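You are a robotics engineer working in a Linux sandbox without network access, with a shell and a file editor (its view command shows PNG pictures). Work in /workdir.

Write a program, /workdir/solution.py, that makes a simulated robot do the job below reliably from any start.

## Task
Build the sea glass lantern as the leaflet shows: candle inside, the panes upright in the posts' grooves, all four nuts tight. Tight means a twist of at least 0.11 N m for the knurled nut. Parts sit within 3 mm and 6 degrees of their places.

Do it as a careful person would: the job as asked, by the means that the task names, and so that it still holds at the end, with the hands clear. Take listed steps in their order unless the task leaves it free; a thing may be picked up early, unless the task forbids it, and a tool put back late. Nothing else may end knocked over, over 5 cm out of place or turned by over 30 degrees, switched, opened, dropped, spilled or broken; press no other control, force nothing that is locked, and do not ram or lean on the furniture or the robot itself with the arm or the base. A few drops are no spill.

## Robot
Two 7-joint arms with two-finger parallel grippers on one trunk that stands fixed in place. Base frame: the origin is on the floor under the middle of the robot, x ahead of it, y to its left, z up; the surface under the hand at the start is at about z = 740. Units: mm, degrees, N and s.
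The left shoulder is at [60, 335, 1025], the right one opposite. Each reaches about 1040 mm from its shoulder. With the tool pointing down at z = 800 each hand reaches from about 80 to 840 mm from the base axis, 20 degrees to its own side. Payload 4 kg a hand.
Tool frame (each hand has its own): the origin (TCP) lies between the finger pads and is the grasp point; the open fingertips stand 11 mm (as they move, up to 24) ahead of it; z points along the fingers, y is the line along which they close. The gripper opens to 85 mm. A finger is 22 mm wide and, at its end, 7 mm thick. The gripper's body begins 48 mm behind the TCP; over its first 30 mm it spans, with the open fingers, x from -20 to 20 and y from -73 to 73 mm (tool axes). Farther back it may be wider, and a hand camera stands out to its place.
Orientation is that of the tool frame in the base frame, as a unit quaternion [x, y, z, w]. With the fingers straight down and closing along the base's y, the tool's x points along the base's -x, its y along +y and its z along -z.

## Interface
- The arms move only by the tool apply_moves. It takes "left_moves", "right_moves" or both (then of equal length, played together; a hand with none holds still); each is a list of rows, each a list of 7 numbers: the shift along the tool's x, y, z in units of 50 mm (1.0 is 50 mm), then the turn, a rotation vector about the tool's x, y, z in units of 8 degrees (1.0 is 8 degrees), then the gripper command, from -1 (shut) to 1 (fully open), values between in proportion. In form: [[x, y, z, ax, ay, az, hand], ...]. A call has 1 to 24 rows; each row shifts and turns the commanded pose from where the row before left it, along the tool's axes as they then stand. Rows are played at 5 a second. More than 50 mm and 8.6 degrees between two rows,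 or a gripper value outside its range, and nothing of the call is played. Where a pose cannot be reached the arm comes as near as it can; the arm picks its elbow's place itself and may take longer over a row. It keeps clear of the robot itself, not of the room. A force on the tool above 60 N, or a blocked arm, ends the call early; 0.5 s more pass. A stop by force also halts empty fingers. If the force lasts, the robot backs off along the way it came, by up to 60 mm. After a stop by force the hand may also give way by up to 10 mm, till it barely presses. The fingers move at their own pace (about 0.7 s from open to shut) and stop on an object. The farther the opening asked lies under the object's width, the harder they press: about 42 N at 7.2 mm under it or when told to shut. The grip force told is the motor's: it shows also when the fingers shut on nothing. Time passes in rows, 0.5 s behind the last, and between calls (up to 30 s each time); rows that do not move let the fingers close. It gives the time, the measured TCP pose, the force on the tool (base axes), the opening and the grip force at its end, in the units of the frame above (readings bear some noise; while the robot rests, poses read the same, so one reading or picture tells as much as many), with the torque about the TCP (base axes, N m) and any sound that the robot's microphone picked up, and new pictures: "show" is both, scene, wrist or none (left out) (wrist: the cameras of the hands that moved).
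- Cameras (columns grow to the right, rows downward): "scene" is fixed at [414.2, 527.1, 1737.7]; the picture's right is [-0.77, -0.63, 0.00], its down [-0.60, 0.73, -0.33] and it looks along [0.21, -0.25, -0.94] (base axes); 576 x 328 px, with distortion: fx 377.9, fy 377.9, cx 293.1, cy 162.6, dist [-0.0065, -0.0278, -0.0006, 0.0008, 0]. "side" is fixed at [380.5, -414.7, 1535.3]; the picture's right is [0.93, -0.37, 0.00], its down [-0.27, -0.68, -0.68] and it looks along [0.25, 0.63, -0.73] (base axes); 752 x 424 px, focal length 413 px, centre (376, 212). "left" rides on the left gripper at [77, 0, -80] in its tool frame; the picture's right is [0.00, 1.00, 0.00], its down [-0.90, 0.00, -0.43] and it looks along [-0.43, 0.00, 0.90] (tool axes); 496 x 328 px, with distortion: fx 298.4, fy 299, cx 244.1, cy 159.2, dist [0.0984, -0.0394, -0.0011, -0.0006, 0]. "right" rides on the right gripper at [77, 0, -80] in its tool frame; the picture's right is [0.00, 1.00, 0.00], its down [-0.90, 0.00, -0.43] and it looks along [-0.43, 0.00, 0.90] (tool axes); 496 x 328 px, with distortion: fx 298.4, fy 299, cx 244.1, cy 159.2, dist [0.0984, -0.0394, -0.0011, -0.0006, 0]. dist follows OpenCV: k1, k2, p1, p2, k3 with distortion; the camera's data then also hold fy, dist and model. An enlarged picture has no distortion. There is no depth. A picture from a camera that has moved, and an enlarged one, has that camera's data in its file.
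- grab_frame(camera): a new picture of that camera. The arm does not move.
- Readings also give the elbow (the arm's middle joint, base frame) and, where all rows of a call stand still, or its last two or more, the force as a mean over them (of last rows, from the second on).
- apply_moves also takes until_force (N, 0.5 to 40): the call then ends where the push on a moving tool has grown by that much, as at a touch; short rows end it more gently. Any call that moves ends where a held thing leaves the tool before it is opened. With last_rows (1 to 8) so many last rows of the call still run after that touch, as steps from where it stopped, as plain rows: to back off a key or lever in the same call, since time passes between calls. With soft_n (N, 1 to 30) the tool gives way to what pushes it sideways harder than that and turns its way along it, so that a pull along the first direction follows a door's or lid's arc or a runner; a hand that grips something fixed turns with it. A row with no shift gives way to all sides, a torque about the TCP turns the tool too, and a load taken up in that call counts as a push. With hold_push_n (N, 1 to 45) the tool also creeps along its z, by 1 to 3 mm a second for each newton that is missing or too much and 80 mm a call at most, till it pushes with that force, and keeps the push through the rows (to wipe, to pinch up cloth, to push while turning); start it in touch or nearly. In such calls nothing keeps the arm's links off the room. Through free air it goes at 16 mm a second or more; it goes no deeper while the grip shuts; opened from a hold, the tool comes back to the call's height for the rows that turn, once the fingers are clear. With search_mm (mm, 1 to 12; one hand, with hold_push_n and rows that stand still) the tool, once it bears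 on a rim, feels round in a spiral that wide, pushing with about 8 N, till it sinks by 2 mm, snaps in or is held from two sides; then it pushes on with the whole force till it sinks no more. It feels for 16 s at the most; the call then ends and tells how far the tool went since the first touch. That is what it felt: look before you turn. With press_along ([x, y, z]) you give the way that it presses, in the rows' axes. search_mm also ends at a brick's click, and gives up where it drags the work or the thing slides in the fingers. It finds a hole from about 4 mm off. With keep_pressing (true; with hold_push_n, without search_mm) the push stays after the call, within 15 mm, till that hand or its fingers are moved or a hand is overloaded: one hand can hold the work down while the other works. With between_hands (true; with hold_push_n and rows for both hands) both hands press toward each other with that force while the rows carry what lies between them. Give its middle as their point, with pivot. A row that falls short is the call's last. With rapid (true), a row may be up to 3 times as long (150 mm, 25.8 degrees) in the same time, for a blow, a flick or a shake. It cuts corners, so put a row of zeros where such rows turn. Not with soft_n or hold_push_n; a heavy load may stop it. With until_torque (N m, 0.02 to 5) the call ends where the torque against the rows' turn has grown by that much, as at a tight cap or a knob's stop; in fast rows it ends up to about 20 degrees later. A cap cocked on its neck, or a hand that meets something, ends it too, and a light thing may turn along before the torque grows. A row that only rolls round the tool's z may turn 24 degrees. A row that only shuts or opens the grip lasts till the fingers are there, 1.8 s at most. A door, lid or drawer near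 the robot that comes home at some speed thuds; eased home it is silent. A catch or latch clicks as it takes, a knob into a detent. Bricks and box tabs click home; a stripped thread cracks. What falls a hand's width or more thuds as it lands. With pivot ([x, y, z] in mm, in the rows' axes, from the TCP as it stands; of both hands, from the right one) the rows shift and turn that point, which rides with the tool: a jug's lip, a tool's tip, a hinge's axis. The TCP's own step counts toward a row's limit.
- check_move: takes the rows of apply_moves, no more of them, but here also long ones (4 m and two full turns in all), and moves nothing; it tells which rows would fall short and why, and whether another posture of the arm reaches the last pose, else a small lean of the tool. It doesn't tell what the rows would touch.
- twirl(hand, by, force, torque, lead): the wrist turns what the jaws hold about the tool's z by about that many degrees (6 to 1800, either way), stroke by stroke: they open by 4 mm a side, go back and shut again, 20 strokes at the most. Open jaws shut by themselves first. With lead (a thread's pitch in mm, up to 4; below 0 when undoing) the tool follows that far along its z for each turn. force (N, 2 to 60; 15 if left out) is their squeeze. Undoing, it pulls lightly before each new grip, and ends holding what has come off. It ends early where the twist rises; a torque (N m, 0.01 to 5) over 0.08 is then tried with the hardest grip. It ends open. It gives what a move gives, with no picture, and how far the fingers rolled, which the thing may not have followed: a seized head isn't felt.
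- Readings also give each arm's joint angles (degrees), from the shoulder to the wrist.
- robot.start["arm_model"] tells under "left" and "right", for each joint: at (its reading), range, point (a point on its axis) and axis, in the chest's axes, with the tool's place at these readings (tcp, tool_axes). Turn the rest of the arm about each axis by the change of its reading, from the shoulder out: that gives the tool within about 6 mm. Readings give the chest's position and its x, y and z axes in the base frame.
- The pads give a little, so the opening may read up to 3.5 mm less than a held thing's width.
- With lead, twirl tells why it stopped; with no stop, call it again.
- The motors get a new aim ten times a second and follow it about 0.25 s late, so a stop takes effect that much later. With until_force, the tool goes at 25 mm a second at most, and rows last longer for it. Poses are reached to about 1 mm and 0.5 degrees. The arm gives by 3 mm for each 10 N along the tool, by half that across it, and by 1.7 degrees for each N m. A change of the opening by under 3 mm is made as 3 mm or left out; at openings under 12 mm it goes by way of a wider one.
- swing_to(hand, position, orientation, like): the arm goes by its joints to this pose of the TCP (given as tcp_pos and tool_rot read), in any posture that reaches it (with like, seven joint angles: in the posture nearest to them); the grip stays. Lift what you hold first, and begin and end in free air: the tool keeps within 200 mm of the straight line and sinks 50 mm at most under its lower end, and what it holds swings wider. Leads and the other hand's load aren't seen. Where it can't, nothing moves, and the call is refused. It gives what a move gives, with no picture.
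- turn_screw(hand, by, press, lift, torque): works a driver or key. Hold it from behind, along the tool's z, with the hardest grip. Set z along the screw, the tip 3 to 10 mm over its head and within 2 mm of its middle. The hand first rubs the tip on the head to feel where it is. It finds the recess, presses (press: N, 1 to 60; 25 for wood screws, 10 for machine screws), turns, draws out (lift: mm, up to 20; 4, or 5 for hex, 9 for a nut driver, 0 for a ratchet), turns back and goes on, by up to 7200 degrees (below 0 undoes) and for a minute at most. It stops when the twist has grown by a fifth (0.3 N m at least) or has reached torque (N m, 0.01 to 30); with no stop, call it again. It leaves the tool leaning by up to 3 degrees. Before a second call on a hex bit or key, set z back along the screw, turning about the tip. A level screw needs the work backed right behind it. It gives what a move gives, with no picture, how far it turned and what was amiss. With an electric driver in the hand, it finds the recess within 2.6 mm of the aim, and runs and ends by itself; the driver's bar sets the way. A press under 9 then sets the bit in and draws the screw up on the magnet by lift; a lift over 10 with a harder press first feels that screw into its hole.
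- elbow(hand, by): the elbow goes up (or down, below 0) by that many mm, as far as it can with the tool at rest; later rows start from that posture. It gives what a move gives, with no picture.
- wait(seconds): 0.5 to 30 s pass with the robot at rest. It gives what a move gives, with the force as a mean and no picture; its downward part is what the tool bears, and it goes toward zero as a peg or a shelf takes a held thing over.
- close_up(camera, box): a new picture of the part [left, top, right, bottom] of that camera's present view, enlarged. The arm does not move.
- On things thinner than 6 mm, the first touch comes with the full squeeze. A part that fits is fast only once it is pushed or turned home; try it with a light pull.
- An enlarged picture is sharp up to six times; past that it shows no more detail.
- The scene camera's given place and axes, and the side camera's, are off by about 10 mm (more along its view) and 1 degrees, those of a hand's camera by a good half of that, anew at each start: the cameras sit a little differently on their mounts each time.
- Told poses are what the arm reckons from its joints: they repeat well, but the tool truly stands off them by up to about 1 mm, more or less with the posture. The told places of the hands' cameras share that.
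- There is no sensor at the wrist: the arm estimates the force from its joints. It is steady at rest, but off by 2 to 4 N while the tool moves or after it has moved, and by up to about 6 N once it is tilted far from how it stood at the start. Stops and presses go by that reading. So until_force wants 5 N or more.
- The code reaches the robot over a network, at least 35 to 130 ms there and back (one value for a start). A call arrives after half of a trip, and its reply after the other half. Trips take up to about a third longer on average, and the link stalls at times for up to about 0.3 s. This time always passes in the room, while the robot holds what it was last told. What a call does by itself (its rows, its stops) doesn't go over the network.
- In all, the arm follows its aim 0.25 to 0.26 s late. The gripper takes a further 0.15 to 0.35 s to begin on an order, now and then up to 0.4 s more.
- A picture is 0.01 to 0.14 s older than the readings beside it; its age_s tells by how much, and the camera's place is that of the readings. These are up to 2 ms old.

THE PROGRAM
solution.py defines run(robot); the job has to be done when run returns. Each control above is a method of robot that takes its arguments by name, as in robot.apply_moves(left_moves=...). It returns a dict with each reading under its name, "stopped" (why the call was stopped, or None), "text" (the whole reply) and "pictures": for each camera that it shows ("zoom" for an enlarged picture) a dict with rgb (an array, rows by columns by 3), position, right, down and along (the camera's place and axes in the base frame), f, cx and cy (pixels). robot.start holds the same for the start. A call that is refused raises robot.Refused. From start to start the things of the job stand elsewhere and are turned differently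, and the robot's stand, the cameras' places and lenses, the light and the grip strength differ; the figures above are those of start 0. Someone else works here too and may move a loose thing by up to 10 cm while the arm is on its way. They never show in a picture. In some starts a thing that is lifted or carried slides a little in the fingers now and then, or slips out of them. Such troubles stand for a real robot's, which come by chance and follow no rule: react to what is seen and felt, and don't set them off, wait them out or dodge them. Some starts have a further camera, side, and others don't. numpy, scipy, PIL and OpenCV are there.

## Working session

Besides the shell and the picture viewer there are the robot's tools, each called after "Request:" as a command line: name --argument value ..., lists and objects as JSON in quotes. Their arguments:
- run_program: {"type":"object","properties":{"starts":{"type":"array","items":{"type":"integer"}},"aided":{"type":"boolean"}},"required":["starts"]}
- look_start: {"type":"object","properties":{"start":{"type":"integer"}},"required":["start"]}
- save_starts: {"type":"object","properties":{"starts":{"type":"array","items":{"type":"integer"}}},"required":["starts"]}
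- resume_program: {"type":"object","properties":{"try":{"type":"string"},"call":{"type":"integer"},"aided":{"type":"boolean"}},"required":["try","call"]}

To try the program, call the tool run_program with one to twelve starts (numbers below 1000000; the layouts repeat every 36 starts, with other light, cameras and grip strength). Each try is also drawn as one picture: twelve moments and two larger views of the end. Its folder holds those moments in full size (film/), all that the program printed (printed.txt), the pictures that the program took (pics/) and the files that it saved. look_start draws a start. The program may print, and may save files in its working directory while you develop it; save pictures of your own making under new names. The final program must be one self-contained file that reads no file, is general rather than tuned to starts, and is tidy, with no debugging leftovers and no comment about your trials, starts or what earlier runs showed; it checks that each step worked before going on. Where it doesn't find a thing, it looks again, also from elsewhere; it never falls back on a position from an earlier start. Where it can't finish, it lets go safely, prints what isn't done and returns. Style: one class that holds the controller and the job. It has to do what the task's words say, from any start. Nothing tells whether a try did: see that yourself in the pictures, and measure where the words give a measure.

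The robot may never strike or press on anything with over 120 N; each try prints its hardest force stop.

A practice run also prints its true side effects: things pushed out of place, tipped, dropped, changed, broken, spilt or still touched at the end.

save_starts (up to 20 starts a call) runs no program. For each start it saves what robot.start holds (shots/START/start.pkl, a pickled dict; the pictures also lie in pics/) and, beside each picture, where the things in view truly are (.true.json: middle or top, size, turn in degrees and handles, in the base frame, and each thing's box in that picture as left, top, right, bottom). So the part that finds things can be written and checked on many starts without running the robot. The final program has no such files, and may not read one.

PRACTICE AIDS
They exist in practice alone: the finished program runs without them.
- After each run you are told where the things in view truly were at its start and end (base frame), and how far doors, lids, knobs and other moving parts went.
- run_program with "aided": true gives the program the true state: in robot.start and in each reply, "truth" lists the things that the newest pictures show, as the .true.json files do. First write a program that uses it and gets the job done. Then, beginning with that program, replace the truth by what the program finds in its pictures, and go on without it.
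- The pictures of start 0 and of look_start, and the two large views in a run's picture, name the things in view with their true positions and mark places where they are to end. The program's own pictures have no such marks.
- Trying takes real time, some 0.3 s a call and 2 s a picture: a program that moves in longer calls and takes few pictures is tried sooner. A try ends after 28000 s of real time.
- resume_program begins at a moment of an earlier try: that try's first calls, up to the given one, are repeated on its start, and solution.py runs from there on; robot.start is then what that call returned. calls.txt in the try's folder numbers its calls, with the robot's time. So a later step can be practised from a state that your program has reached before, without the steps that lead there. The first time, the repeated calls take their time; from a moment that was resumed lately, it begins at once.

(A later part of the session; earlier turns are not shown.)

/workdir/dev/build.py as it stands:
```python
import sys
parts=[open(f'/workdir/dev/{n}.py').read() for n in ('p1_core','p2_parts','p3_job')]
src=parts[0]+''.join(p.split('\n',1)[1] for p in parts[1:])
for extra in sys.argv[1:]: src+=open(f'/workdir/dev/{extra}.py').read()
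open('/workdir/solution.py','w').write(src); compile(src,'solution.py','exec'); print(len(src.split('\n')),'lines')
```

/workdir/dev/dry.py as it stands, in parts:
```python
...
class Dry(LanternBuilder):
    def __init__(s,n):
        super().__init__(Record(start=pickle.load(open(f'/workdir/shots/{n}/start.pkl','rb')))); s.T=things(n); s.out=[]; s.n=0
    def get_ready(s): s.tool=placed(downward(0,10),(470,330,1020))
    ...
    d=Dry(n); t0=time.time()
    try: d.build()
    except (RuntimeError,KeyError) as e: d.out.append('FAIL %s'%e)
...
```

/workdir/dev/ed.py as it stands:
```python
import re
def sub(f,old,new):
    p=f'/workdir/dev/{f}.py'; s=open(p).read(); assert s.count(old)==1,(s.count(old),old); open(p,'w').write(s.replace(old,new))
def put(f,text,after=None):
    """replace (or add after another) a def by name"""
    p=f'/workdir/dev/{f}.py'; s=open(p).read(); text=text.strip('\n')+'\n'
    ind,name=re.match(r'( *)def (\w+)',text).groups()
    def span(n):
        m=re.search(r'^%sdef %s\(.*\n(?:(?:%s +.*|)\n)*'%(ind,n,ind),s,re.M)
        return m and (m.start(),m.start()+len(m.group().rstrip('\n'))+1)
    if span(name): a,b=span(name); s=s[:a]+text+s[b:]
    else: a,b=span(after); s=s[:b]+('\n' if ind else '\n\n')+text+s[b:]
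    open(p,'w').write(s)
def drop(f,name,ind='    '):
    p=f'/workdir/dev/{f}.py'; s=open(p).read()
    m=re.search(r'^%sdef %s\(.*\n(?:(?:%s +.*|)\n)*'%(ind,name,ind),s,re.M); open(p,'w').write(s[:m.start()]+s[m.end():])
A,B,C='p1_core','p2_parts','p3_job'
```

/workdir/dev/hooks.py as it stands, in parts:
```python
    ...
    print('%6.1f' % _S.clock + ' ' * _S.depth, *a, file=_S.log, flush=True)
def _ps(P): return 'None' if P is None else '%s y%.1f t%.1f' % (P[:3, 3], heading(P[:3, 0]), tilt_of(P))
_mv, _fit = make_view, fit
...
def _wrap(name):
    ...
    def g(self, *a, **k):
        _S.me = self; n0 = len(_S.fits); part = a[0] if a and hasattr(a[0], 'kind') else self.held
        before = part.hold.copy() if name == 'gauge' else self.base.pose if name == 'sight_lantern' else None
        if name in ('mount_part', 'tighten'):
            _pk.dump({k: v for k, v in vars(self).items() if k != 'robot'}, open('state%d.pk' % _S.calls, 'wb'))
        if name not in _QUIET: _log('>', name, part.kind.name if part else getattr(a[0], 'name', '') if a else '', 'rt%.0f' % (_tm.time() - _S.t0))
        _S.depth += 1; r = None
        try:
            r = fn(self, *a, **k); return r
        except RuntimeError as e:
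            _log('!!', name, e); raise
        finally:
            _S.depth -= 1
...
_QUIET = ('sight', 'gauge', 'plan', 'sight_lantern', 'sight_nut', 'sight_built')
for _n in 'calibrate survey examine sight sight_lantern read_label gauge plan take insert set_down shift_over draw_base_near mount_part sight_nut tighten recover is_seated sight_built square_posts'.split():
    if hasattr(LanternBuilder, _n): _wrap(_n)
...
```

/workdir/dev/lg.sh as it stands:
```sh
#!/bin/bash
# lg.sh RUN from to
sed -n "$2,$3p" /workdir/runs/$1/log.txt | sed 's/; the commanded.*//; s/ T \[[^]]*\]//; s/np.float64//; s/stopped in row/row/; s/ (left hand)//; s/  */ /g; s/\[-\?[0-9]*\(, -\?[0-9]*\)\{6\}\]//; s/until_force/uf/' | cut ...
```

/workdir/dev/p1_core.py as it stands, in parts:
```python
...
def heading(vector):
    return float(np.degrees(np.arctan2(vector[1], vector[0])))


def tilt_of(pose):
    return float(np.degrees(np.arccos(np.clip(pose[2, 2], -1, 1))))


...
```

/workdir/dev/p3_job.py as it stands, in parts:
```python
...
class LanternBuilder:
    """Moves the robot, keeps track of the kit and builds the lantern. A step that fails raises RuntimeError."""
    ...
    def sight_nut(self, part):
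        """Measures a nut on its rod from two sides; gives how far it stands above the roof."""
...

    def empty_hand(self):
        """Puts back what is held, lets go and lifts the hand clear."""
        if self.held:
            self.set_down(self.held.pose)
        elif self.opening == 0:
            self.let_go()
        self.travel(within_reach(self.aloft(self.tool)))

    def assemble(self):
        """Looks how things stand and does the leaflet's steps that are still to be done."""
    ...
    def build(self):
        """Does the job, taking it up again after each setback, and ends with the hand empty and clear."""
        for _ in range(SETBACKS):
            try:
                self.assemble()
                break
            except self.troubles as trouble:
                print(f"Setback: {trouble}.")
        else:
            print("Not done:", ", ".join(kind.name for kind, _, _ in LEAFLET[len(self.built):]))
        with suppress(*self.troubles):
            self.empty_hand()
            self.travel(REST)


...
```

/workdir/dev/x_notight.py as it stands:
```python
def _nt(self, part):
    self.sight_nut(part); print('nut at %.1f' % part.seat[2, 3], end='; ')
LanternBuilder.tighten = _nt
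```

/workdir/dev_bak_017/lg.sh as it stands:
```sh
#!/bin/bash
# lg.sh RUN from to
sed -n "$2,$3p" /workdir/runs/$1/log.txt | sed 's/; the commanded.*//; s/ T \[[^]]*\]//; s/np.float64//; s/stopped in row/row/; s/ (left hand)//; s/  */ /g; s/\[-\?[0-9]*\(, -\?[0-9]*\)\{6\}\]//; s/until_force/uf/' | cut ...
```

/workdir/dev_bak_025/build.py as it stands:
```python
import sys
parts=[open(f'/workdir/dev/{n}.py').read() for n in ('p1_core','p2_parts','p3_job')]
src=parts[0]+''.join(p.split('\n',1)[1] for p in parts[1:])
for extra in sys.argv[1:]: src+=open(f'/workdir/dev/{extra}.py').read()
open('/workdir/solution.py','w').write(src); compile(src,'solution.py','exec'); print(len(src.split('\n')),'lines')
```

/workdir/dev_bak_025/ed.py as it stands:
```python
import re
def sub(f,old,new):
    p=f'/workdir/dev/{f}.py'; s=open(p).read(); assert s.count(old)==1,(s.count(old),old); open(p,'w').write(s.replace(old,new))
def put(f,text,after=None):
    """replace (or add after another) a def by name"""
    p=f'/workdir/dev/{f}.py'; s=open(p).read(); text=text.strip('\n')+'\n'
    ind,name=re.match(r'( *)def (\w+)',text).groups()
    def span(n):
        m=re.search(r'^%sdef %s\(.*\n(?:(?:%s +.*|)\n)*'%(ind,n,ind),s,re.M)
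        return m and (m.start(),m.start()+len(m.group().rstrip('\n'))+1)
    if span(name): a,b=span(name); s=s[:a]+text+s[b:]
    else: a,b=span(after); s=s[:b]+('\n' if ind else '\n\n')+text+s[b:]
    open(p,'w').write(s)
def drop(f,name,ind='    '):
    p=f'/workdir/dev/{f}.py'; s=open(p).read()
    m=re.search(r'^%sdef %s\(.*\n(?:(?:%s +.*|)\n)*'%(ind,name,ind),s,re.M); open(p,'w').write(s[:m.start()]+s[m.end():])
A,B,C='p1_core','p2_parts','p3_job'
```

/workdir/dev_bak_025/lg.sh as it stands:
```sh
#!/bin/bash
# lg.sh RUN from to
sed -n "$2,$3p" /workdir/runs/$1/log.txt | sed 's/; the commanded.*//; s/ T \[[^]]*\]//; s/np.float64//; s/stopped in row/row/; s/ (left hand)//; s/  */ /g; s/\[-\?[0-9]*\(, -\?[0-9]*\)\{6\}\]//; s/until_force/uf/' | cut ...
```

```bash
cd /workdir/dev; python3 - <<'EOF'
from ed import *
sub('hooks',"heading(P[:3, 0]), tilt_of(P))","heading(P[:3, 2 if 20 < tilt_of(P) < 160 else 0]), tilt_of(P))")
sub('hooks',"if name in ('mount_part', 'tighten'):","if name in ('mount_part',):")
sub('hooks',"if k != 'robot'}","if k not in ('robot', 'troubles')}")
sub('hooks',"recover is_seated","empty_hand")
sub('dry',"Record(start=pickle","Record(Refused=ZeroDivisionError,start=pickle")
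sub('dry',"try: d.build()","try: d.assemble()")
sub('x_notight',"self.sight_nut(part); print('nut at %.1f' % part.seat[2, 3], end='; ')","print('nut at %.1f' % self.sight_nut(part), end='; ')")
sub('mkres',"    self.assemble()\nLanternBuilder.build = _resume","    _build(self)\n_build = LanternBuilder.build\nLanternBuilder.build = _resume")
EOF
(python3 dry.py 0 2 6 12 22 26 | cut -c1-200 &  python3 dry.py 28 35 24 32 | cut -c1-200; wait); python3 build.py hooks
```

```text
28 d32>608 ba0/0 ca3/15 po1/15 po1/15 po1/15 po1/15 pa2/10 pa1/10 pa0/10 pa1/10 ro2/17 nu1/0 nu5/15 nu3/15 nu1/0 360s 5s
35 d0>594 ca2/15 po1/15 po2/15 po1/15 po2/5 pa5/20L4 pa2/10 pa0/10 pa1/10 ro5/20 nu4/30 nu2/0 nu1/0 nu9/50 372s 5s
24 d0>557 ca1/0 po1/15 po1/15 po1/15 po1/15 pa2/10 pa1/10 pa0/10 pa1/10 ro2/17 nu1/0 nu1/0 nu1/0 nu-- nu-- nu-- nu-- nu-- nu-- nu14/120 nu-- nu-- nu-- nu-- nu-- nu-- nu2/90 nu10/65 393s 9s
32 d0>586 ca2/0 po1/15 po1/15 po1/15 po1/15 pa3/20 pa1/10 pa0/10 pa1/10 ro2/16 nu1/0 nu1/0 nu2/0 nu4/15 353s 6s
0 d0>535 ca2/15 po1/15 po2/15 po1/15 po2/5 pa3/10 pa0/10 pa1/10 pa0/10 ro2/17 nu3/15 nu1/0 nu1/0 nu1/0 360s 7s
2 d56>605 ba0/0 ca2/15 po1/15 po2/5 po2/15 po1/15 pa6/20L4 pa1/10 pa1/10 pa0/10 ro4/28 nu3/15 nu1/0 nu1/0 nu2/0 363s 6s
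6 d0>586 ca4/0 po1/15 po1/15 po1/15 po1/15 pa3/20 pa1/10 pa0/10 pa1/10 ro2/16 nu1/0 nu-- nu-- nu-- nu-- nu-- nu-- nu-- nu-- nu-- nu-- nu-- nu4/180 nu-- nu-- nu-- nu-- nu-- nu-- nu11/120 nu10/65 nu3/15
12 d72>607 nu0/0 ba0/0 ca7/15 po1/15 po1/15 po1/15 po1/15 pa6/20L4 pa1/10 pa1/10 pa0/10 ro4/28 nu1/0 nu1/0 nu1/0 nu2/0 381s 7s
22 d0>539 ca1/0 po1/15 po1/15 po1/15 po1/15 pa2/10 pa0/10 pa1/10 pa0/10 ro2/17 nu-- nu-- nu-- nu-- nu-- nu-- nu10/120 nu10/65 nu3/0 nu1/0 nu-- nu-- nu-- nu-- nu-- nu-- nu14/120 nu10/50 416s 8s
26 d0>616 ca1/0 po1/15 po1/15 po1/15 po1/15 pa5/20L4 pa1/10 pa0/10 pa1/10 ro5/20 nu8/42 nu1/0 nu1/0 nu3/0 354s 5s
1387 lines
```

Request:
run_program --starts '[107,104,100,60,102,110,111,112]' --aided true

```text
start 107: the program ran to its end; ended at 1220 s after 656 calls; force stops 0; side effects: none; picture: runs/026_start107/film.png
truly, at the start (base frame, mm): lantern base middle [647.0, 243.0, 822.0], turned -90.0 degrees; flameless candle middle [786.0, 265.0, 781.0], turned 139.0 degrees; grooved post middle [591.0, 359.0, 802.0], turned -90.0 degrees; grooved post middle [661.0, 359.0, 802.0], turned -90.0 degrees; grooved post middle [731.0, 359.0, 802.0], turned -90.0 degrees; grooved post middle [801.0, 359.0, 802.0], turned -90.0 degrees; blue glass pane middle [731.0, 494.0, 799.0], turned -90.0 degrees; green glass pane middle [661.0, 494.0, 799.0], turned -90.0 degrees; green glass pane middle [801.0, 494.0, 799.0], turned -90.0 degrees; blue glass pane middle [591.0, 494.0, 799.0], turned -90.0 degrees; lantern roof middle [766.0, -61.0, 793.0], turned -90.0 degrees; knurled nut middle [646.0, -241.0, 746.0], turned -1.0 degrees; knurled nut middle [513.0, 19.0, 751.0], turned -86.0 degrees; knurled nut middle [560.0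, -25.0, 758.0], turned -178.0 degrees; knurled nut middle [571.0, -121.0, 758.0], turned 45.0 degrees
truly, at the end (base frame, mm): lantern base middle [648.0, 243.0, 822.0], turned -91.0 degrees; flameless candle middle [649.0, 243.0, 805.0], turned 125.0 degrees; grooved post middle [596.0, 191.0, 822.0], turned 179.0 degrees; grooved post middle [598.0, 296.0, 822.0], turned -90.0 degrees; grooved post middle [702.0, 295.0, 822.0], turned 178.0 degrees; grooved post middle [701.0, 191.0, 822.0], turned -89.0 degrees; blue glass pane middle [597.0, 243.0, 823.0], turned 89.0 degrees; green glass pane middle [651.0, 296.0, 823.0], turned 179.0 degrees; green glass pane middle [649.0, 190.0, 823.0], turned 179.0 degrees; blue glass pane middle [701.0, 244.0, 823.0], turned 89.0 degrees; lantern roof middle [650.0, 244.0, 901.0], turned -91.0 degrees; knurled nut middle [700.0, 191.0, 886.0], turned -24.0 degrees; knurled nut middle [596.0, 192.0, 886.0], turned 27.0 degrees; knurled nut middle [598.0, 296.0, 886.0], turned 97.0 degrees; knurled nut middle [702.0, 295.0, 886.0], turned -8.0 degrees; lantern work board middle [696.0, 194.0, 757.0], turned -90.0 degrees
Setback: the nut has left the fingers.
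clock 1220.2 real 1416 pics 187

start 104: the program ran to its end; ended at 1139 s after 596 calls; force stops 0; side effects: none; picture: runs/026_start104/film.png
truly, at the start (base frame, mm): lantern base middle [645.0, 294.0, 822.0], turned -90.0 degrees; flameless candle middle [749.0, 190.0, 781.0], turned -30.0 degrees; grooved post middle [541.0, 459.0, 802.0], turned -90.0 degrees; grooved post middle [611.0, 459.0, 802.0], turned -90.0 degrees; grooved post middle [681.0, 459.0, 802.0], turned -90.0 degrees; grooved post middle [751.0, 459.0, 802.0], turned -90.0 degrees; blue glass pane middle [681.0, 594.0, 799.0], turned -90.0 degrees; green glass pane middle [611.0, 594.0, 799.0], turned -90.0 degrees; green glass pane middle [751.0, 594.0, 799.0], turned -90.0 degrees; blue glass pane middle [541.0, 594.0, 799.0], turned -90.0 degrees; lantern roof middle [716.0, 39.0, 793.0], turned -90.0 degrees; knurled nut middle [549.0, -46.0, 758.0], turned -89.0 degrees; knurled nut middle [484.0, -13.0, 758.0], turned 80.0 degrees; knurled nut middle [521.0, 194.0, 758.0], turned 17.0 degrees; knurled nut middle [517.0, 244.0, 758.0], turned 75.0 degrees
truly, at the end (base frame, mm): lantern base middle [644.0, 295.0, 822.0], turned -90.0 degrees; flameless candle middle [646.0, 295.0, 805.0], turned -15.0 degrees; grooved post middle [592.0, 243.0, 822.0], turned -89.0 degrees; grooved post middle [593.0, 348.0, 822.0], turned -90.0 degrees; grooved post middle [698.0, 347.0, 822.0], turned -90.0 degrees; grooved post middle [697.0, 243.0, 822.0], turned -90.0 degrees; blue glass pane middle [593.0, 296.0, 823.0], turned 90.0 degrees; green glass pane middle [646.0, 348.0, 823.0], turned 180.0 degrees; green glass pane middle [646.0, 243.0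, 823.0], turned 180.0 degrees; blue glass pane middle [698.0, 296.0, 823.0], turned 90.0 degrees; lantern roof middle [644.0, 296.0, 901.0], turned 90.0 degrees; knurled nut middle [697.0, 243.0, 886.0], turned -158.0 degrees; knurled nut middle [697.0, 347.0, 886.0], turned 37.0 degrees; knurled nut middle [593.0, 347.0, 886.0], turned 29.0 degrees; knurled nut middle [593.0, 243.0, 886.0], turned 90.0 degrees; lantern work board middle [646.0, 294.0, 757.0], turned -90.0 degrees
clock 1139.5 real 1277 pics 166

start 100: the program ran to its end; ended at 1111 s after 603 calls; force stops 0; side effects: none; picture: runs/026_start100/film.png
truly, at the start (base frame, mm): lantern base middle [679.0, 187.0, 822.0], turned -75.0 degrees; flameless candle middle [750.0, 369.0, 781.0], turned 52.0 degrees; grooved post middle [541.0, 409.0, 802.0], turned -90.0 degrees; grooved post middle [611.0, 409.0, 802.0], turned -90.0 degrees; grooved post middle [681.0, 409.0, 802.0], turned -90.0 degrees; grooved post middle [751.0, 409.0, 802.0], turned -90.0 degrees; blue glass pane middle [681.0, 544.0, 799.0], turned -90.0 degrees; green glass pane middle [611.0, 544.0, 799.0], turned -90.0 degrees; green glass pane middle [751.0, 544.0, 799.0], turned -90.0 degrees; blue glass pane middle [541.0, 544.0, 799.0], turned -90.0 degrees; lantern roof middle [716.0, -11.0, 793.0], turned -90.0 degrees; knurled nut middle [395.0, 65.0, 746.0], turned -87.0 degrees; knurled nut middle [524.0, 287.0, 758.0], turned -89.0 degrees; knurled nut middle [550.0, 116.0, 758.0], turned 120.0 degrees; knurled nut middle [533.0, 44.0, 758.0], turned 80.0 degrees; lantern work board middle [646.0, 244.0, 757.0], turned -90.0 degrees
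truly, at the end (base frame, mm): lantern base middle [650.0, 204.0, 822.0], turned -73.0 degrees; flameless candle middle [652.0, 204.0, 805.0], turned -22.0 degrees; grooved post middle [616.0, 139.0, 822.0], turned -74.0 degrees; grooved post middle [587.0, 239.0, 822.0], turned -71.0 degrees; grooved post middle [687.0, 269.0, 822.0], turned -72.0 degrees; grooved post middle [717.0, 169.0, 822.0], turned -73.0 degrees; blue glass pane middle [602.0, 188.0, 823.0], turned 106.0 degrees; green glass pane middle [636.0, 254.0, 823.0], turned -163.0 degrees; green glass pane middle [667.0, 154.0, 823.0], turned -163.0 degrees; blue glass pane middle [702.0, 219.0, 823.0], turned 107.0 degrees; lantern roof middle [651.0, 204.0, 901.0], turned -73.0 degrees; knurled nut middle [616.0, 139.0, 886.0], turned -119.0 degrees; knurled nut middle [587.0, 239.0, 886.0], turned -99.0 degrees; knurled nut middle [716.0, 169.0, 886.0], turned 40.0 degrees; knurled nut middle [686.0, 269.0, 886.0], turned 52.0 degrees; lantern work board middle [646.0, 244.0, 757.0], turned -90.0 degrees
Setback: the fingers missed the nut.
clock 1111.2 real 1223 pics 179

start 60: the program ran to its end; ended at 1226 s after 660 calls; force stops 0; side effects: none; picture: runs/026_start60/film.png
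truly, at the start (base frame, mm): lantern base middle [608.0, 237.0, 822.0], turned 101.0 degrees; flameless candle middle [592.0, 17.0, 781.0], turned -69.0 degrees; grooved post middle [541.0, 409.0, 802.0], turned -90.0 degrees; grooved post middle [611.0, 409.0, 802.0], turned -90.0 degrees; grooved post middle [681.0, 409.0, 802.0], turned -90.0 degrees; grooved post middle [751.0, 409.0, 802.0], turned -90.0 degrees; blue glass pane middle [681.0, 544.0, 799.0], turned -90.0 degrees; green glass pane middle [611.0, 544.0, 799.0], turned -90.0 degrees; green glass pane middle [751.0, 544.0, 799.0], turned -90.0 degrees; blue glass pane middle [541.0, 544.0, 799.0], turned -90.0 degrees; lantern roof middle [716.0, -11.0, 793.0], turned -90.0 degrees; knurled nut middle [441.0, 60.0, 746.0], turned -150.0 degrees; knurled nut middle [479.0, 326.0, 758.0], turned -161.0 degrees; knurled nut middle [447.0, 260.0, 746.0], turned 123.0 degrees; knurled nut middle [532.0, 16.0, 758.0], turned -168.0 degrees; lantern work board middle [646.0, 244.0, 757.0], turned -90.0 degrees
truly, at the end (base frame, mm): lantern base middle [608.0, 236.0, 822.0], turned 101.0 degrees; flameless candle middle [606.0, 235.0, 805.0], turned -45.0 degrees; grooved post middle [648.0, 298.0, 822.0], turned -78.0 degrees; grooved post middle [669.0, 195.0, 822.0], turned -76.0 degrees; grooved post middle [566.0, 174.0, 822.0], turned -79.0 degrees; grooved post middle [545.0, 276.0, 822.0], turned -78.0 degrees; blue glass pane middle [658.0, 247.0, 823.0], turned 101.0 degrees; green glass pane middle [618.0, 184.0, 823.0], turned -169.0 degrees; green glass pane middle [597.0, 287.0, 823.0], turned -168.0 degrees; blue glass pane middle [556.0, 225.0, 823.0], turned 101.0 degrees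; lantern roof middle [608.0, 237.0, 901.0], turned -79.0 degrees; knurled nut middle [566.0, 175.0, 886.0], turned 165.0 degrees; knurled nut middle [668.0, 195.0, 886.0], turned 112.0 degrees; knurled nut middle [648.0, 297.0, 886.0], turned 169.0 degrees; knurled nut middle [546.0, 277.0, 886.0], turned 138.0 degrees; lantern work board middle [646.0, 244.0, 757.0], turned -90.0 degrees
Setback: the post has left the fingers.
clock 1225.5 real 1421 pics 193

start 102: the program ran to its end; ended at 1380 s after 772 calls; force stops 0; side effects: none; picture: runs/026_start102/film.png
truly, at the start (base frame, mm): lantern base middle [606.0, 297.0, 822.0], turned 87.0 degrees; flameless candle middle [749.0, 226.0, 781.0], turned -96.0 degrees; grooved post middle [541.0, 409.0, 802.0], turned -90.0 degrees; grooved post middle [611.0, 409.0, 802.0], turned -90.0 degrees; grooved post middle [681.0, 409.0, 802.0], turned -90.0 degrees; grooved post middle [751.0, 409.0, 802.0], turned -90.0 degrees; blue glass pane middle [681.0, 544.0, 799.0], turned -90.0 degrees; green glass pane middle [611.0, 544.0, 799.0], turned -90.0 degrees; green glass pane middle [751.0, 544.0, 799.0], turned -90.0 degrees; blue glass pane middle [541.0, 544.0, 799.0], turned -90.0 degrees; lantern roof middle [716.0, -11.0, 793.0], turned -90.0 degrees; knurled nut middle [488.0, -119.0, 758.0], turned -40.0 degrees; knurled nut middle [563.0, -115.0, 758.0], turned 4.0 degrees; knurled nut middle [375.0, 187.0, 746.0], turned 14.0 degrees; knurled nut middle [479.0, -54.0, 758.0], turned -161.0 degrees
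truly, at the end (base frame, mm): lantern base middle [610.0, 299.0, 822.0], turned 84.0 degrees; flameless candle middle [610.0, 299.0, 805.0], turned -86.0 degrees; grooved post middle [667.0, 346.0, 822.0], turned 174.0 degrees; grooved post middle [655.0, 241.0, 822.0], turned -96.0 degrees; grooved post middle [552.0, 253.0, 822.0], turned 174.0 degrees; grooved post middle [563.0, 357.0, 822.0], turned -96.0 degrees; blue glass pane middle [661.0, 294.0, 823.0], turned -96.0 degrees; green glass pane middle [604.0, 247.0, 823.0], turned 174.0 degrees; green glass pane middle [614.0, 351.0, 823.0], turned 174.0 degrees; blue glass pane middle [558.0, 305.0, 823.0], turned 84.0 degrees; lantern roof middle [610.0, 300.0, 901.0], turned 84.0 degrees; knurled nut middle [551.0, 254.0, 886.0], turned 1.0 degrees; knurled nut middle [563.0, 357.0, 886.0], turned -67.0 degrees; knurled nut middle [666.0, 345.0, 886.0], turned 22.0 degrees; knurled nut middle [655.0, 242.0, 886.0], turned 112.0 degrees; lantern work board middle [646.0, 244.0, 757.0], turned -90.0 degrees
Setback: the pane doesn't go into its place.
Setback: the fingers missed the nut.
Setback: the nut has left the fingers.
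clock 1379.9 real 1593 pics 222

start 110: the program ran to its end; ended at 1275 s after 662 calls; force stops 0; side effects: none; picture: runs/026_start110/film.png
truly, at the start (base frame, mm): lantern base middle [712.0, 232.0, 822.0], turned 16.0 degrees; flameless candle middle [742.0, 64.0, 781.0], turned 163.0 degrees; grooved post middle [591.0, 359.0, 802.0], turned -90.0 degrees; grooved post middle [661.0, 359.0, 802.0], turned -90.0 degrees; grooved post middle [731.0, 359.0, 802.0], turned -90.0 degrees; grooved post middle [801.0, 359.0, 802.0], turned -90.0 degrees; blue glass pane middle [731.0, 494.0, 799.0], turned -90.0 degrees; green glass pane middle [661.0, 494.0, 799.0], turned -90.0 degrees; green glass pane middle [801.0, 494.0, 799.0], turned -90.0 degrees; blue glass pane middle [591.0, 494.0, 799.0], turned -90.0 degrees; lantern roof middle [766.0, -61.0, 793.0], turned -90.0 degrees; knurled nut middle [531.0, -39.0, 758.0], turned 37.0 degrees; knurled nut middle [632.0, -145.0, 758.0], turned -158.0 degrees; knurled nut middle [470.0, 126.0, 746.0], turned 154.0 degrees; knurled nut middle [547.0, 90.0, 758.0], turned 74.0 degrees
truly, at the end (base frame, mm): lantern base middle [657.0, 233.0, 822.0], turned 15.0 degrees; flameless candle middle [657.0, 234.0, 805.0], turned -166.0 degrees; grooved post middle [720.0, 196.0, 822.0], turned -75.0 degrees; grooved post middle [619.0, 169.0, 822.0], turned -166.0 degrees; grooved post middle [594.0, 271.0, 822.0], turned -75.0 degrees; grooved post middle [695.0, 297.0, 822.0], turned -78.0 degrees; blue glass pane middle [670.0, 182.0, 823.0], turned -165.0 degrees; green glass pane middle [606.0, 221.0, 823.0], turned 104.0 degrees; green glass pane middle [707.0, 247.0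, 823.0], turned 104.0 degrees; blue glass pane middle [645.0, 284.0, 823.0], turned -165.0 degrees; lantern roof middle [657.0, 234.0, 901.0], turned 14.0 degrees; knurled nut middle [594.0, 271.0, 886.0], turned 8.0 degrees; knurled nut middle [694.0, 297.0, 886.0], turned 174.0 degrees; knurled nut middle [720.0, 196.0, 886.0], turned 124.0 degrees; knurled nut middle [620.0, 170.0, 886.0], turned -10.0 degrees; lantern work board middle [696.0, 194.0, 757.0], turned -90.0 degrees
Setback: the fingers missed the nut.
clock 1274.7 real 1490 pics 184

start 111: the program ran to its end; ended at 1108 s after 598 calls; force stops 0; side effects: none; picture: runs/026_start111/film.png
truly, at the start (base frame, mm): lantern base middle [656.0, 225.0, 822.0], turned 103.0 degrees; flameless candle middle [788.0, 259.0, 781.0], turned 38.0 degrees; grooved post middle [591.0, 359.0, 802.0], turned -90.0 degrees; grooved post middle [661.0, 359.0, 802.0], turned -90.0 degrees; grooved post middle [731.0, 359.0, 802.0], turned -90.0 degrees; grooved post middle [801.0, 359.0, 802.0], turned -90.0 degrees; blue glass pane middle [731.0, 494.0, 799.0], turned -90.0 degrees; green glass pane middle [661.0, 494.0, 799.0], turned -90.0 degrees; green glass pane middle [801.0, 494.0, 799.0], turned -90.0 degrees; blue glass pane middle [591.0, 494.0, 799.0], turned -90.0 degrees; lantern roof middle [766.0, -61.0, 793.0], turned -90.0 degrees; knurled nut middle [478.0, 282.0, 746.0], turned -81.0 degrees; knurled nut middle [541.0, -2.0, 758.0], turned 6.0 degrees; knurled nut middle [533.0, -199.0, 746.0], turned 120.0 degrees; knurled nut middle [500.0, 75.0, 746.0], turned 9.0 degrees
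truly, at the end (base frame, mm): lantern base middle [657.0, 225.0, 822.0], turned 103.0 degrees; flameless candle middle [656.0, 224.0, 805.0], turned 35.0 degrees; grooved post middle [695.0, 288.0, 822.0], turned -78.0 degrees; grooved post middle [718.0, 185.0, 822.0], turned -78.0 degrees; grooved post middle [616.0, 162.0, 822.0], turned -76.0 degrees; grooved post middle [593.0, 264.0, 822.0], turned -76.0 degrees; blue glass pane middle [707.0, 238.0, 823.0], turned 102.0 degrees; green glass pane middle [668.0, 175.0, 823.0], turned -168.0 degrees; green glass pane middle [645.0, 276.0, 823.0], turned -167.0 degrees; blue glass pane middle [605.0, 213.0, 823.0], turned 102.0 degrees; lantern roof middle [656.0, 225.0, 901.0], turned -77.0 degrees; knurled nut middle [718.0, 186.0, 886.0], turned 151.0 degrees; knurled nut middle [616.0, 163.0, 886.0], turned -32.0 degrees; knurled nut middle [593.0, 264.0, 886.0], turned 162.0 degrees; knurled nut middle [695.0, 287.0, 886.0], turned -60.0 degrees; lantern work board middle [696.0, 194.0, 757.0], turned -90.0 degrees
Setback: the pane has left the fingers.
clock 1107.8 real 1197 pics 180

start 112: the program ran to its end; ended at 1156 s after 604 calls; force stops 0; side effects: none; picture: runs/026_start112/film.png
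truly, at the start (base frame, mm): lantern base middle [721.0, 238.0, 822.0], turned -88.0 degrees; flameless candle middle [671.0, 68.0, 781.0], turned 112.0 degrees; grooved post middle [591.0, 359.0, 802.0], turned -90.0 degrees; grooved post middle [661.0, 359.0, 802.0], turned -90.0 degrees; grooved post middle [731.0, 359.0, 802.0], turned -90.0 degrees; grooved post middle [801.0, 359.0, 802.0], turned -90.0 degrees; blue glass pane middle [731.0, 494.0, 799.0], turned -90.0 degrees; green glass pane middle [661.0, 494.0, 799.0], turned -90.0 degrees; green glass pane middle [801.0, 494.0, 799.0], turned -90.0 degrees; blue glass pane middle [591.0, 494.0, 799.0], turned -90.0 degrees; lantern roof middle [766.0, -61.0, 793.0], turned -90.0 degrees; knurled nut middle [607.0, 327.0, 758.0], turned 97.0 degrees; knurled nut middle [480.0, 270.0, 746.0], turned 92.0 degrees; knurled nut middle [565.0, -91.0, 758.0], turned 176.0 degrees; knurled nut middle [384.0, -16.0, 746.0], turned -78.0 degrees; folded blue t-shirt middle [62.0, 698.0, 771.0], turned 1.0 degrees
truly, at the end (base frame, mm): lantern base middle [652.0, 199.0, 822.0], turned -90.0 degrees; flameless candle middle [652.0, 198.0, 805.0], turned 66.0 degrees; grooved post middle [600.0, 146.0, 822.0], turned -90.0 degrees; grooved post middle [600.0, 251.0, 822.0], turned -90.0 degrees; grooved post middle [705.0, 250.0, 822.0], turned -90.0 degrees; grooved post middle [705.0, 146.0, 822.0], turned -91.0 degrees; blue glass pane middle [600.0, 199.0, 823.0], turned 90.0 degrees; green glass pane middle [653.0, 250.0, 823.0], turned 180.0 degrees; green glass pane middle [653.0, 146.0, 823.0], turned 180.0 degrees; blue glass pane middle [706.0, 198.0, 823.0], turned 90.0 degrees; lantern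 roof middle [653.0, 198.0, 901.0], turned -91.0 degrees; knurled nut middle [601.0, 251.0, 886.0], turned -48.0 degrees; knurled nut middle [704.0, 146.0, 886.0], turned -34.0 degrees; knurled nut middle [705.0, 250.0, 886.0], turned 123.0 degrees; knurled nut middle [600.0, 147.0, 886.0], turned -96.0 degrees; lantern work board middle [696.0, 194.0, 757.0], turned -90.0 degrees
Setback: the nut isn't where it was.
clock 1156.3 real 1258 pics 186
```

View /workdir/runs/026_start112/film.png

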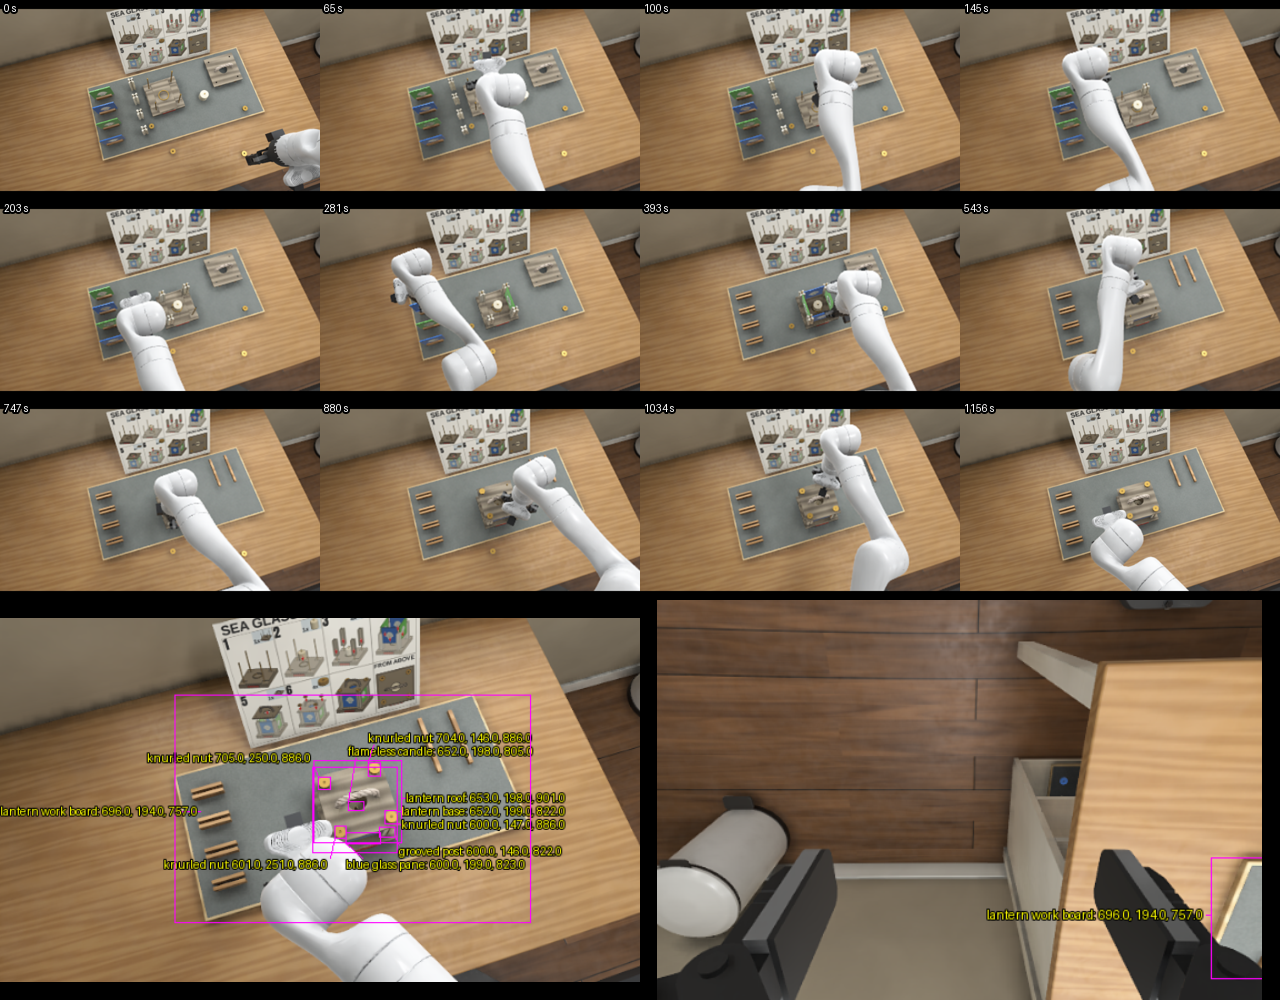

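```bash
cd /workdir; cat > dev/tq.py <<'EOF'
import sys,glob,re
for d in sorted(glob.glob('/workdir/runs/'+sys.argv[1])):
    out=[];on=False
    for l in open(d+'/log.txt'):
        if '> tighten' in l: out.append([])
        if not out: continue
        m=re.search(r'= sight_nut nut v \[.*?\] (\S+) \[ *\S+ +\S+ +(\S+) *\]',l)
        if m: out[-1].append('z%.1f'%(float(m.group(2))-880))
        m=re.search(r"apply (\d+) \{'until_torque.* T \[.*?, .*?, (.*?)\]",l)
        if m:
            s=re.search(r'stopped in row (\d+)',l)
            out[-1].append(('%s:%s/%s'%(m.group(2),s.group(1),m.group(1))) if s else {'14':'f','24':'s','12':'c(%s)'%m.group(2)}.get(m.group(1),'?'+m.group(1)))
    print(d[-8:],' | '.join(re.sub(r'(?<=[fs]) (?=[fs])','',' '.join(o)) for o in out))
EOF
python3 dev/tq.py '026_*'
```

```text
start100 z4.9 ffffffs -0.12:20/24 -0.12:10/12 z-0.1 | z5.3 fffffsss -0.1:11/24 -0.12:3/12 z-0.2 | z4.7 fffffsss -0.18:15/24 0.04:3/12 z0.6 | z5.1 fffffsss -0.08:17/24 -0.21:4/12 z0.4
start102 z5.0 fffffff -0.08:7/24 -0.04:9/12 z0.4 | z4.3 ffffffs -0.14:20/24 -0.08:11/12 z0.4 | z5.1 ffffff -0.17:14/14 -0.04:6/24 -0.14:6/12 z-0.1 | z4.9 ffffffss 0.17:2/24 0.06:9/12 z0.3
start104 z4.5 fffffsss 0.0:12/24 -0.02:7/12 z-0.1 | z4.3 ffffsssssss 0.03:5/24 -0.05:5/12 z-0.3 | z4.4 ffffssssssss z-0.4 | z3.6 fffssssssss z-0.9
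start107 z4.4 ffffsssss -0.08:5/24 c(0.1) -0.19:6/24 -0.06:5/12 z-0.6 | z4.5 fffffsss -0.14:16/24 -0.16:3/12 z-0.1 | z4.6 fffffsss -0.05:14/24 -0.24:11/12 z-0.8 | z4.5 fffffsss -0.19:17/24 -0.14:3/12 z-0.3
start110 z4.9 ffffffs 0.12:23/24 0.26:3/12 z0.0 | z4.6 fffffssssssss z-0.7 | z4.8 fffffssss 0.18:16/24 c(0.28) sss z-0.6 | z4.5 fffffsssss 0.2:11/24 c(0.38) 0.24:11/24 c(0.26) s z0.2
start111 z5.2 fffffsss -0.14:18/24 -0.06:5/12 z0.8 | z5.4 ffffffs -0.09:24/24 -0.22:6/12 z0.0 | z5.3 ffffffs -0.21:23/24 -0.18:5/12 z0.8 | z5.1 fffffsss -0.15:18/24 -0.07:6/12 z-0.0
start112 z5.4 fffffff -0.27:4/24 -0.43:3/12 z0.6 | z4.8 ffffffs -0.05:21/24 -0.15:2/12 z0.9 | z5.0 ffffffs -0.15:20/24 -0.36:10/12 z0.1 | z5.0 ffffff 0.02:20/24 c(-0.09) -0.1:16/24 -0.41:6/12 z0.5
_start60 z4.9 ffffsssss -0.27:8/24 -0.2:10/12 z0.4 | z4.6 ffffsssss -0.28:10/24 -0.13:3/12 z0.3 | z4.9 fffffsss -0.19:17/24 -0.05:4/12 z-0.2 | z4.8 fffffsss 0.01:17/24 -0.09:4/12 z0.1
```

```bash
cd /workdir; grep -ih "sound\|crack\|thud\|click" runs/026_*/log.txt | sed 's/.*\] //' | cut -c1-100 | sort | uniq -c | head; for s in 100 102 110; do n=$(grep -n "take the fingers missed" runs/026_start$s/log.txt | head -1 | cut -d: -f1); echo == $s; dev/lg.sh 026_start$s $((n-7)) $((n)) 190; grep "loose nut" runs/026_start$s/log.txt | sed -n 5,9p | cut -c1-70; done; grep until_torque runs/026_start112/log.txt | tail -6 | cut -c1-210
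```

```text
      1 heard: thud | stopped in row 9 (left hand): the held thing left the tool; the commanded pose is now 
== 100
 409.1 = plan ('1.3', 'pick', '[532.74 44.56 778.24] y-31.1 t180.0', 'place', '[686. 268.07 911.79] y-13.6 t180.0', 'lean', (0.0))
 409.1 > take nut rt494
 412.7 .285 apply 6 [533. 44.5 838.1] F [0.1, 0.4, 0.0] w 36.3 0.0  
 412.7 = sight nut v [120] 0.93 [533.04 44.58 752. ] y-3.8 t0.0 TRUE [533.0, 44.0] 752.0 80.0 0
 413.8 .287 apply 2 [533.3 43.6 814.6] F [2.1, -0.1, 0.7] w 36.3 0.0  
 416.0 .288 apply 8 {'uf': 8} [533.4 45.3 778.5] F [1.6, -1.4, 0.3] w 36.3 0.1  
 417.3 .289 apply 1 [533.3 45.4 778.5] F [1.6, -1.4, 0.3] w 0.0 31.8  
 417.3 !! take the fingers missed the nut
 438.9 = loose nut None [549.78 115.86 752.  ] y2.7 t0.0
 438.9 = loose nut None [524.5  287.29 752.  ] y-2.9 t0.0
 438.9 = loose nut None [619.24  35.3  752.  ] y0.2 t0.0
 438.9 = loose nut None [395.04  64.69 740.  ] y-0.9 t0.0
== 102
 615.9 = plan ('1.4', 'pick', '[ 563.21 -114.7 778.24] y-30.3 t180.0', 'place', '[560.68 354.56 911.58] y-34.9 t180.0', 'lean', (0.0))
 615.9 > take nut rt755
 621.6 .410 apply 14 [ 563.9 -115.6 838.6] F [1.5, -0.5, 0.3] w 36.4 0.1  
 621.6 = sight nut v [144] 0.90 [ 562.79 -115.07 752. ] y-0.4 t0.0 TRUE [563.0, -115.0] 752.0 4.0 0
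 622.8 .412 apply 2 [ 563. -114.7 814.7] F [-0.1, 0.5, 0.6] w 36.4 0.1  
 625.0 .413 apply 8 {'uf': 8} [ 562.6 -115.4 777.6] F [0.1, -0.1, 2.3] w 36.4 0.0  
 626.4 .414 apply 1 [ 562.7 -115.5 777.9] F [0.1, 0.0, 2.2] w 0.0 27.3  
 626.4 !! take the fingers missed the nut
 402.2 = loose nut None [ 488.39 -119.41  752.  ] y3.3 t0.0
 402.2 = loose nut None [ 563.35 -115.15  752.  ] y2.6 t0.0
 402.2 = loose nut None [479.37 -54.38 752.  ] y0.1 t0.0
 402.2 = loose nut None [375.89 186.71 740.  ] y-0.6 t0.0
 649.3 = loose nut None [618.04 -64.21 752.  ] y-0.1 t0.0
== 110
 404.4 = plan ('2.9', 'pick', '[ 629.69 -144. 779.82] y-32.2 t165.0', 'place', '[689.7 296.45 913.23] y-14.6 t165.0', 'lean', (0.0))
 404.4 > take nut rt506
 410.2 .286 apply 16 [ 630.3 -142.5 840.1] F [1.6, 1.1, -1.1] w 36.4 0.0  
 410.2 = sight nut v [120] 0.92 [ 631.9 -145.1 752. ] y-2.7 t0.0 TRUE [632.0, -145.0] 752.0 -158.0 0
 411.2 .288 apply 2 [ 629.5 -144.3 815.8] F [1.8, 1.9, -0.6] w 36.4 0.0  
 413.3 .289 apply 8 {'uf': 8} [ 630. -144.4 779.9] F [1.3, 1.1, -0.1] w 36.4 0.1  
 414.5 .290 apply 1 [ 630. -144.5 780.1] F [1.2, 1.2, -0.4] w 0.0 19.8  
 414.5 !! take the fingers missed the nut
 436.5 = loose nut None [547.43  90.23 752.  ] y0.0 t0.0
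 436.5 = loose nut None [648.61 -66.31 752.  ] y3.1 t0.0
 436.5 = loose nut None [470.49 125.91 740.  ] y-0.2 t0.0
 436.5 = loose nut None [531.3  -38.95 752.  ] y-0.5 t0.0
1088.5   .575 apply 14 {'until_torque': 0.4} [704.3 146.1 908.8] F [-0.6, 0.2, -0.2] T [0.31, -0.31, -0.01] w 22.6 40.6 [2, 66, -60, 36, 53, 93, 141] 
1103.9   .579 apply 14 {'until_torque': 0.4} [704.1 146.1 908.5] F [-3.4, 1.2, 0.9] T [0.17, -0.6, -0.27] w 22.6 40.6 [2, 66, -60, 37, 52, 92, 140] 
1118.1   .583 apply 24 {'until_torque': 0.4} [704.2 146.6 908.6] F [-3.2, 1.1, 0.3] T [0.13, -0.47, 0.02] w 21.1 40.7 [24, 59, 28, 38, -24, 86, 59] stopped in row 20 (left hand): the torque grew by the amount a
1126.9   .587 apply 12 {'until_torque': 0.4} [704.2 146.5 908.9] F [-0.5, 0.3, -0.1] T [0.21, -0.3, -0.09] w 22.6 40.7 [26, 60, 38, 38, -32, 88, 35] 
1137.1   .591 apply 24 {'until_torque': 0.4} [704.2 146.5 908.4] F [-1.4, 0.9, 1.0] T [0.07, -0.32, -0.1] w 21.1 41.1 [27, 60, 41, 39, -35, 88, 36] stopped in row 16 (left hand): the torque grew by the amount a
1143.5   .595 apply 12 {'until_torque': 0.4} [704.3 146.3 908.2] F [-2.1, 0.0, 0.0] T [0.27, -0.56, -0.41] w 21.1 40.4 [28, 61, 45, 39, -39, 89, 10] stopped in row 6 (left hand): the torque grew by the amount a
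```

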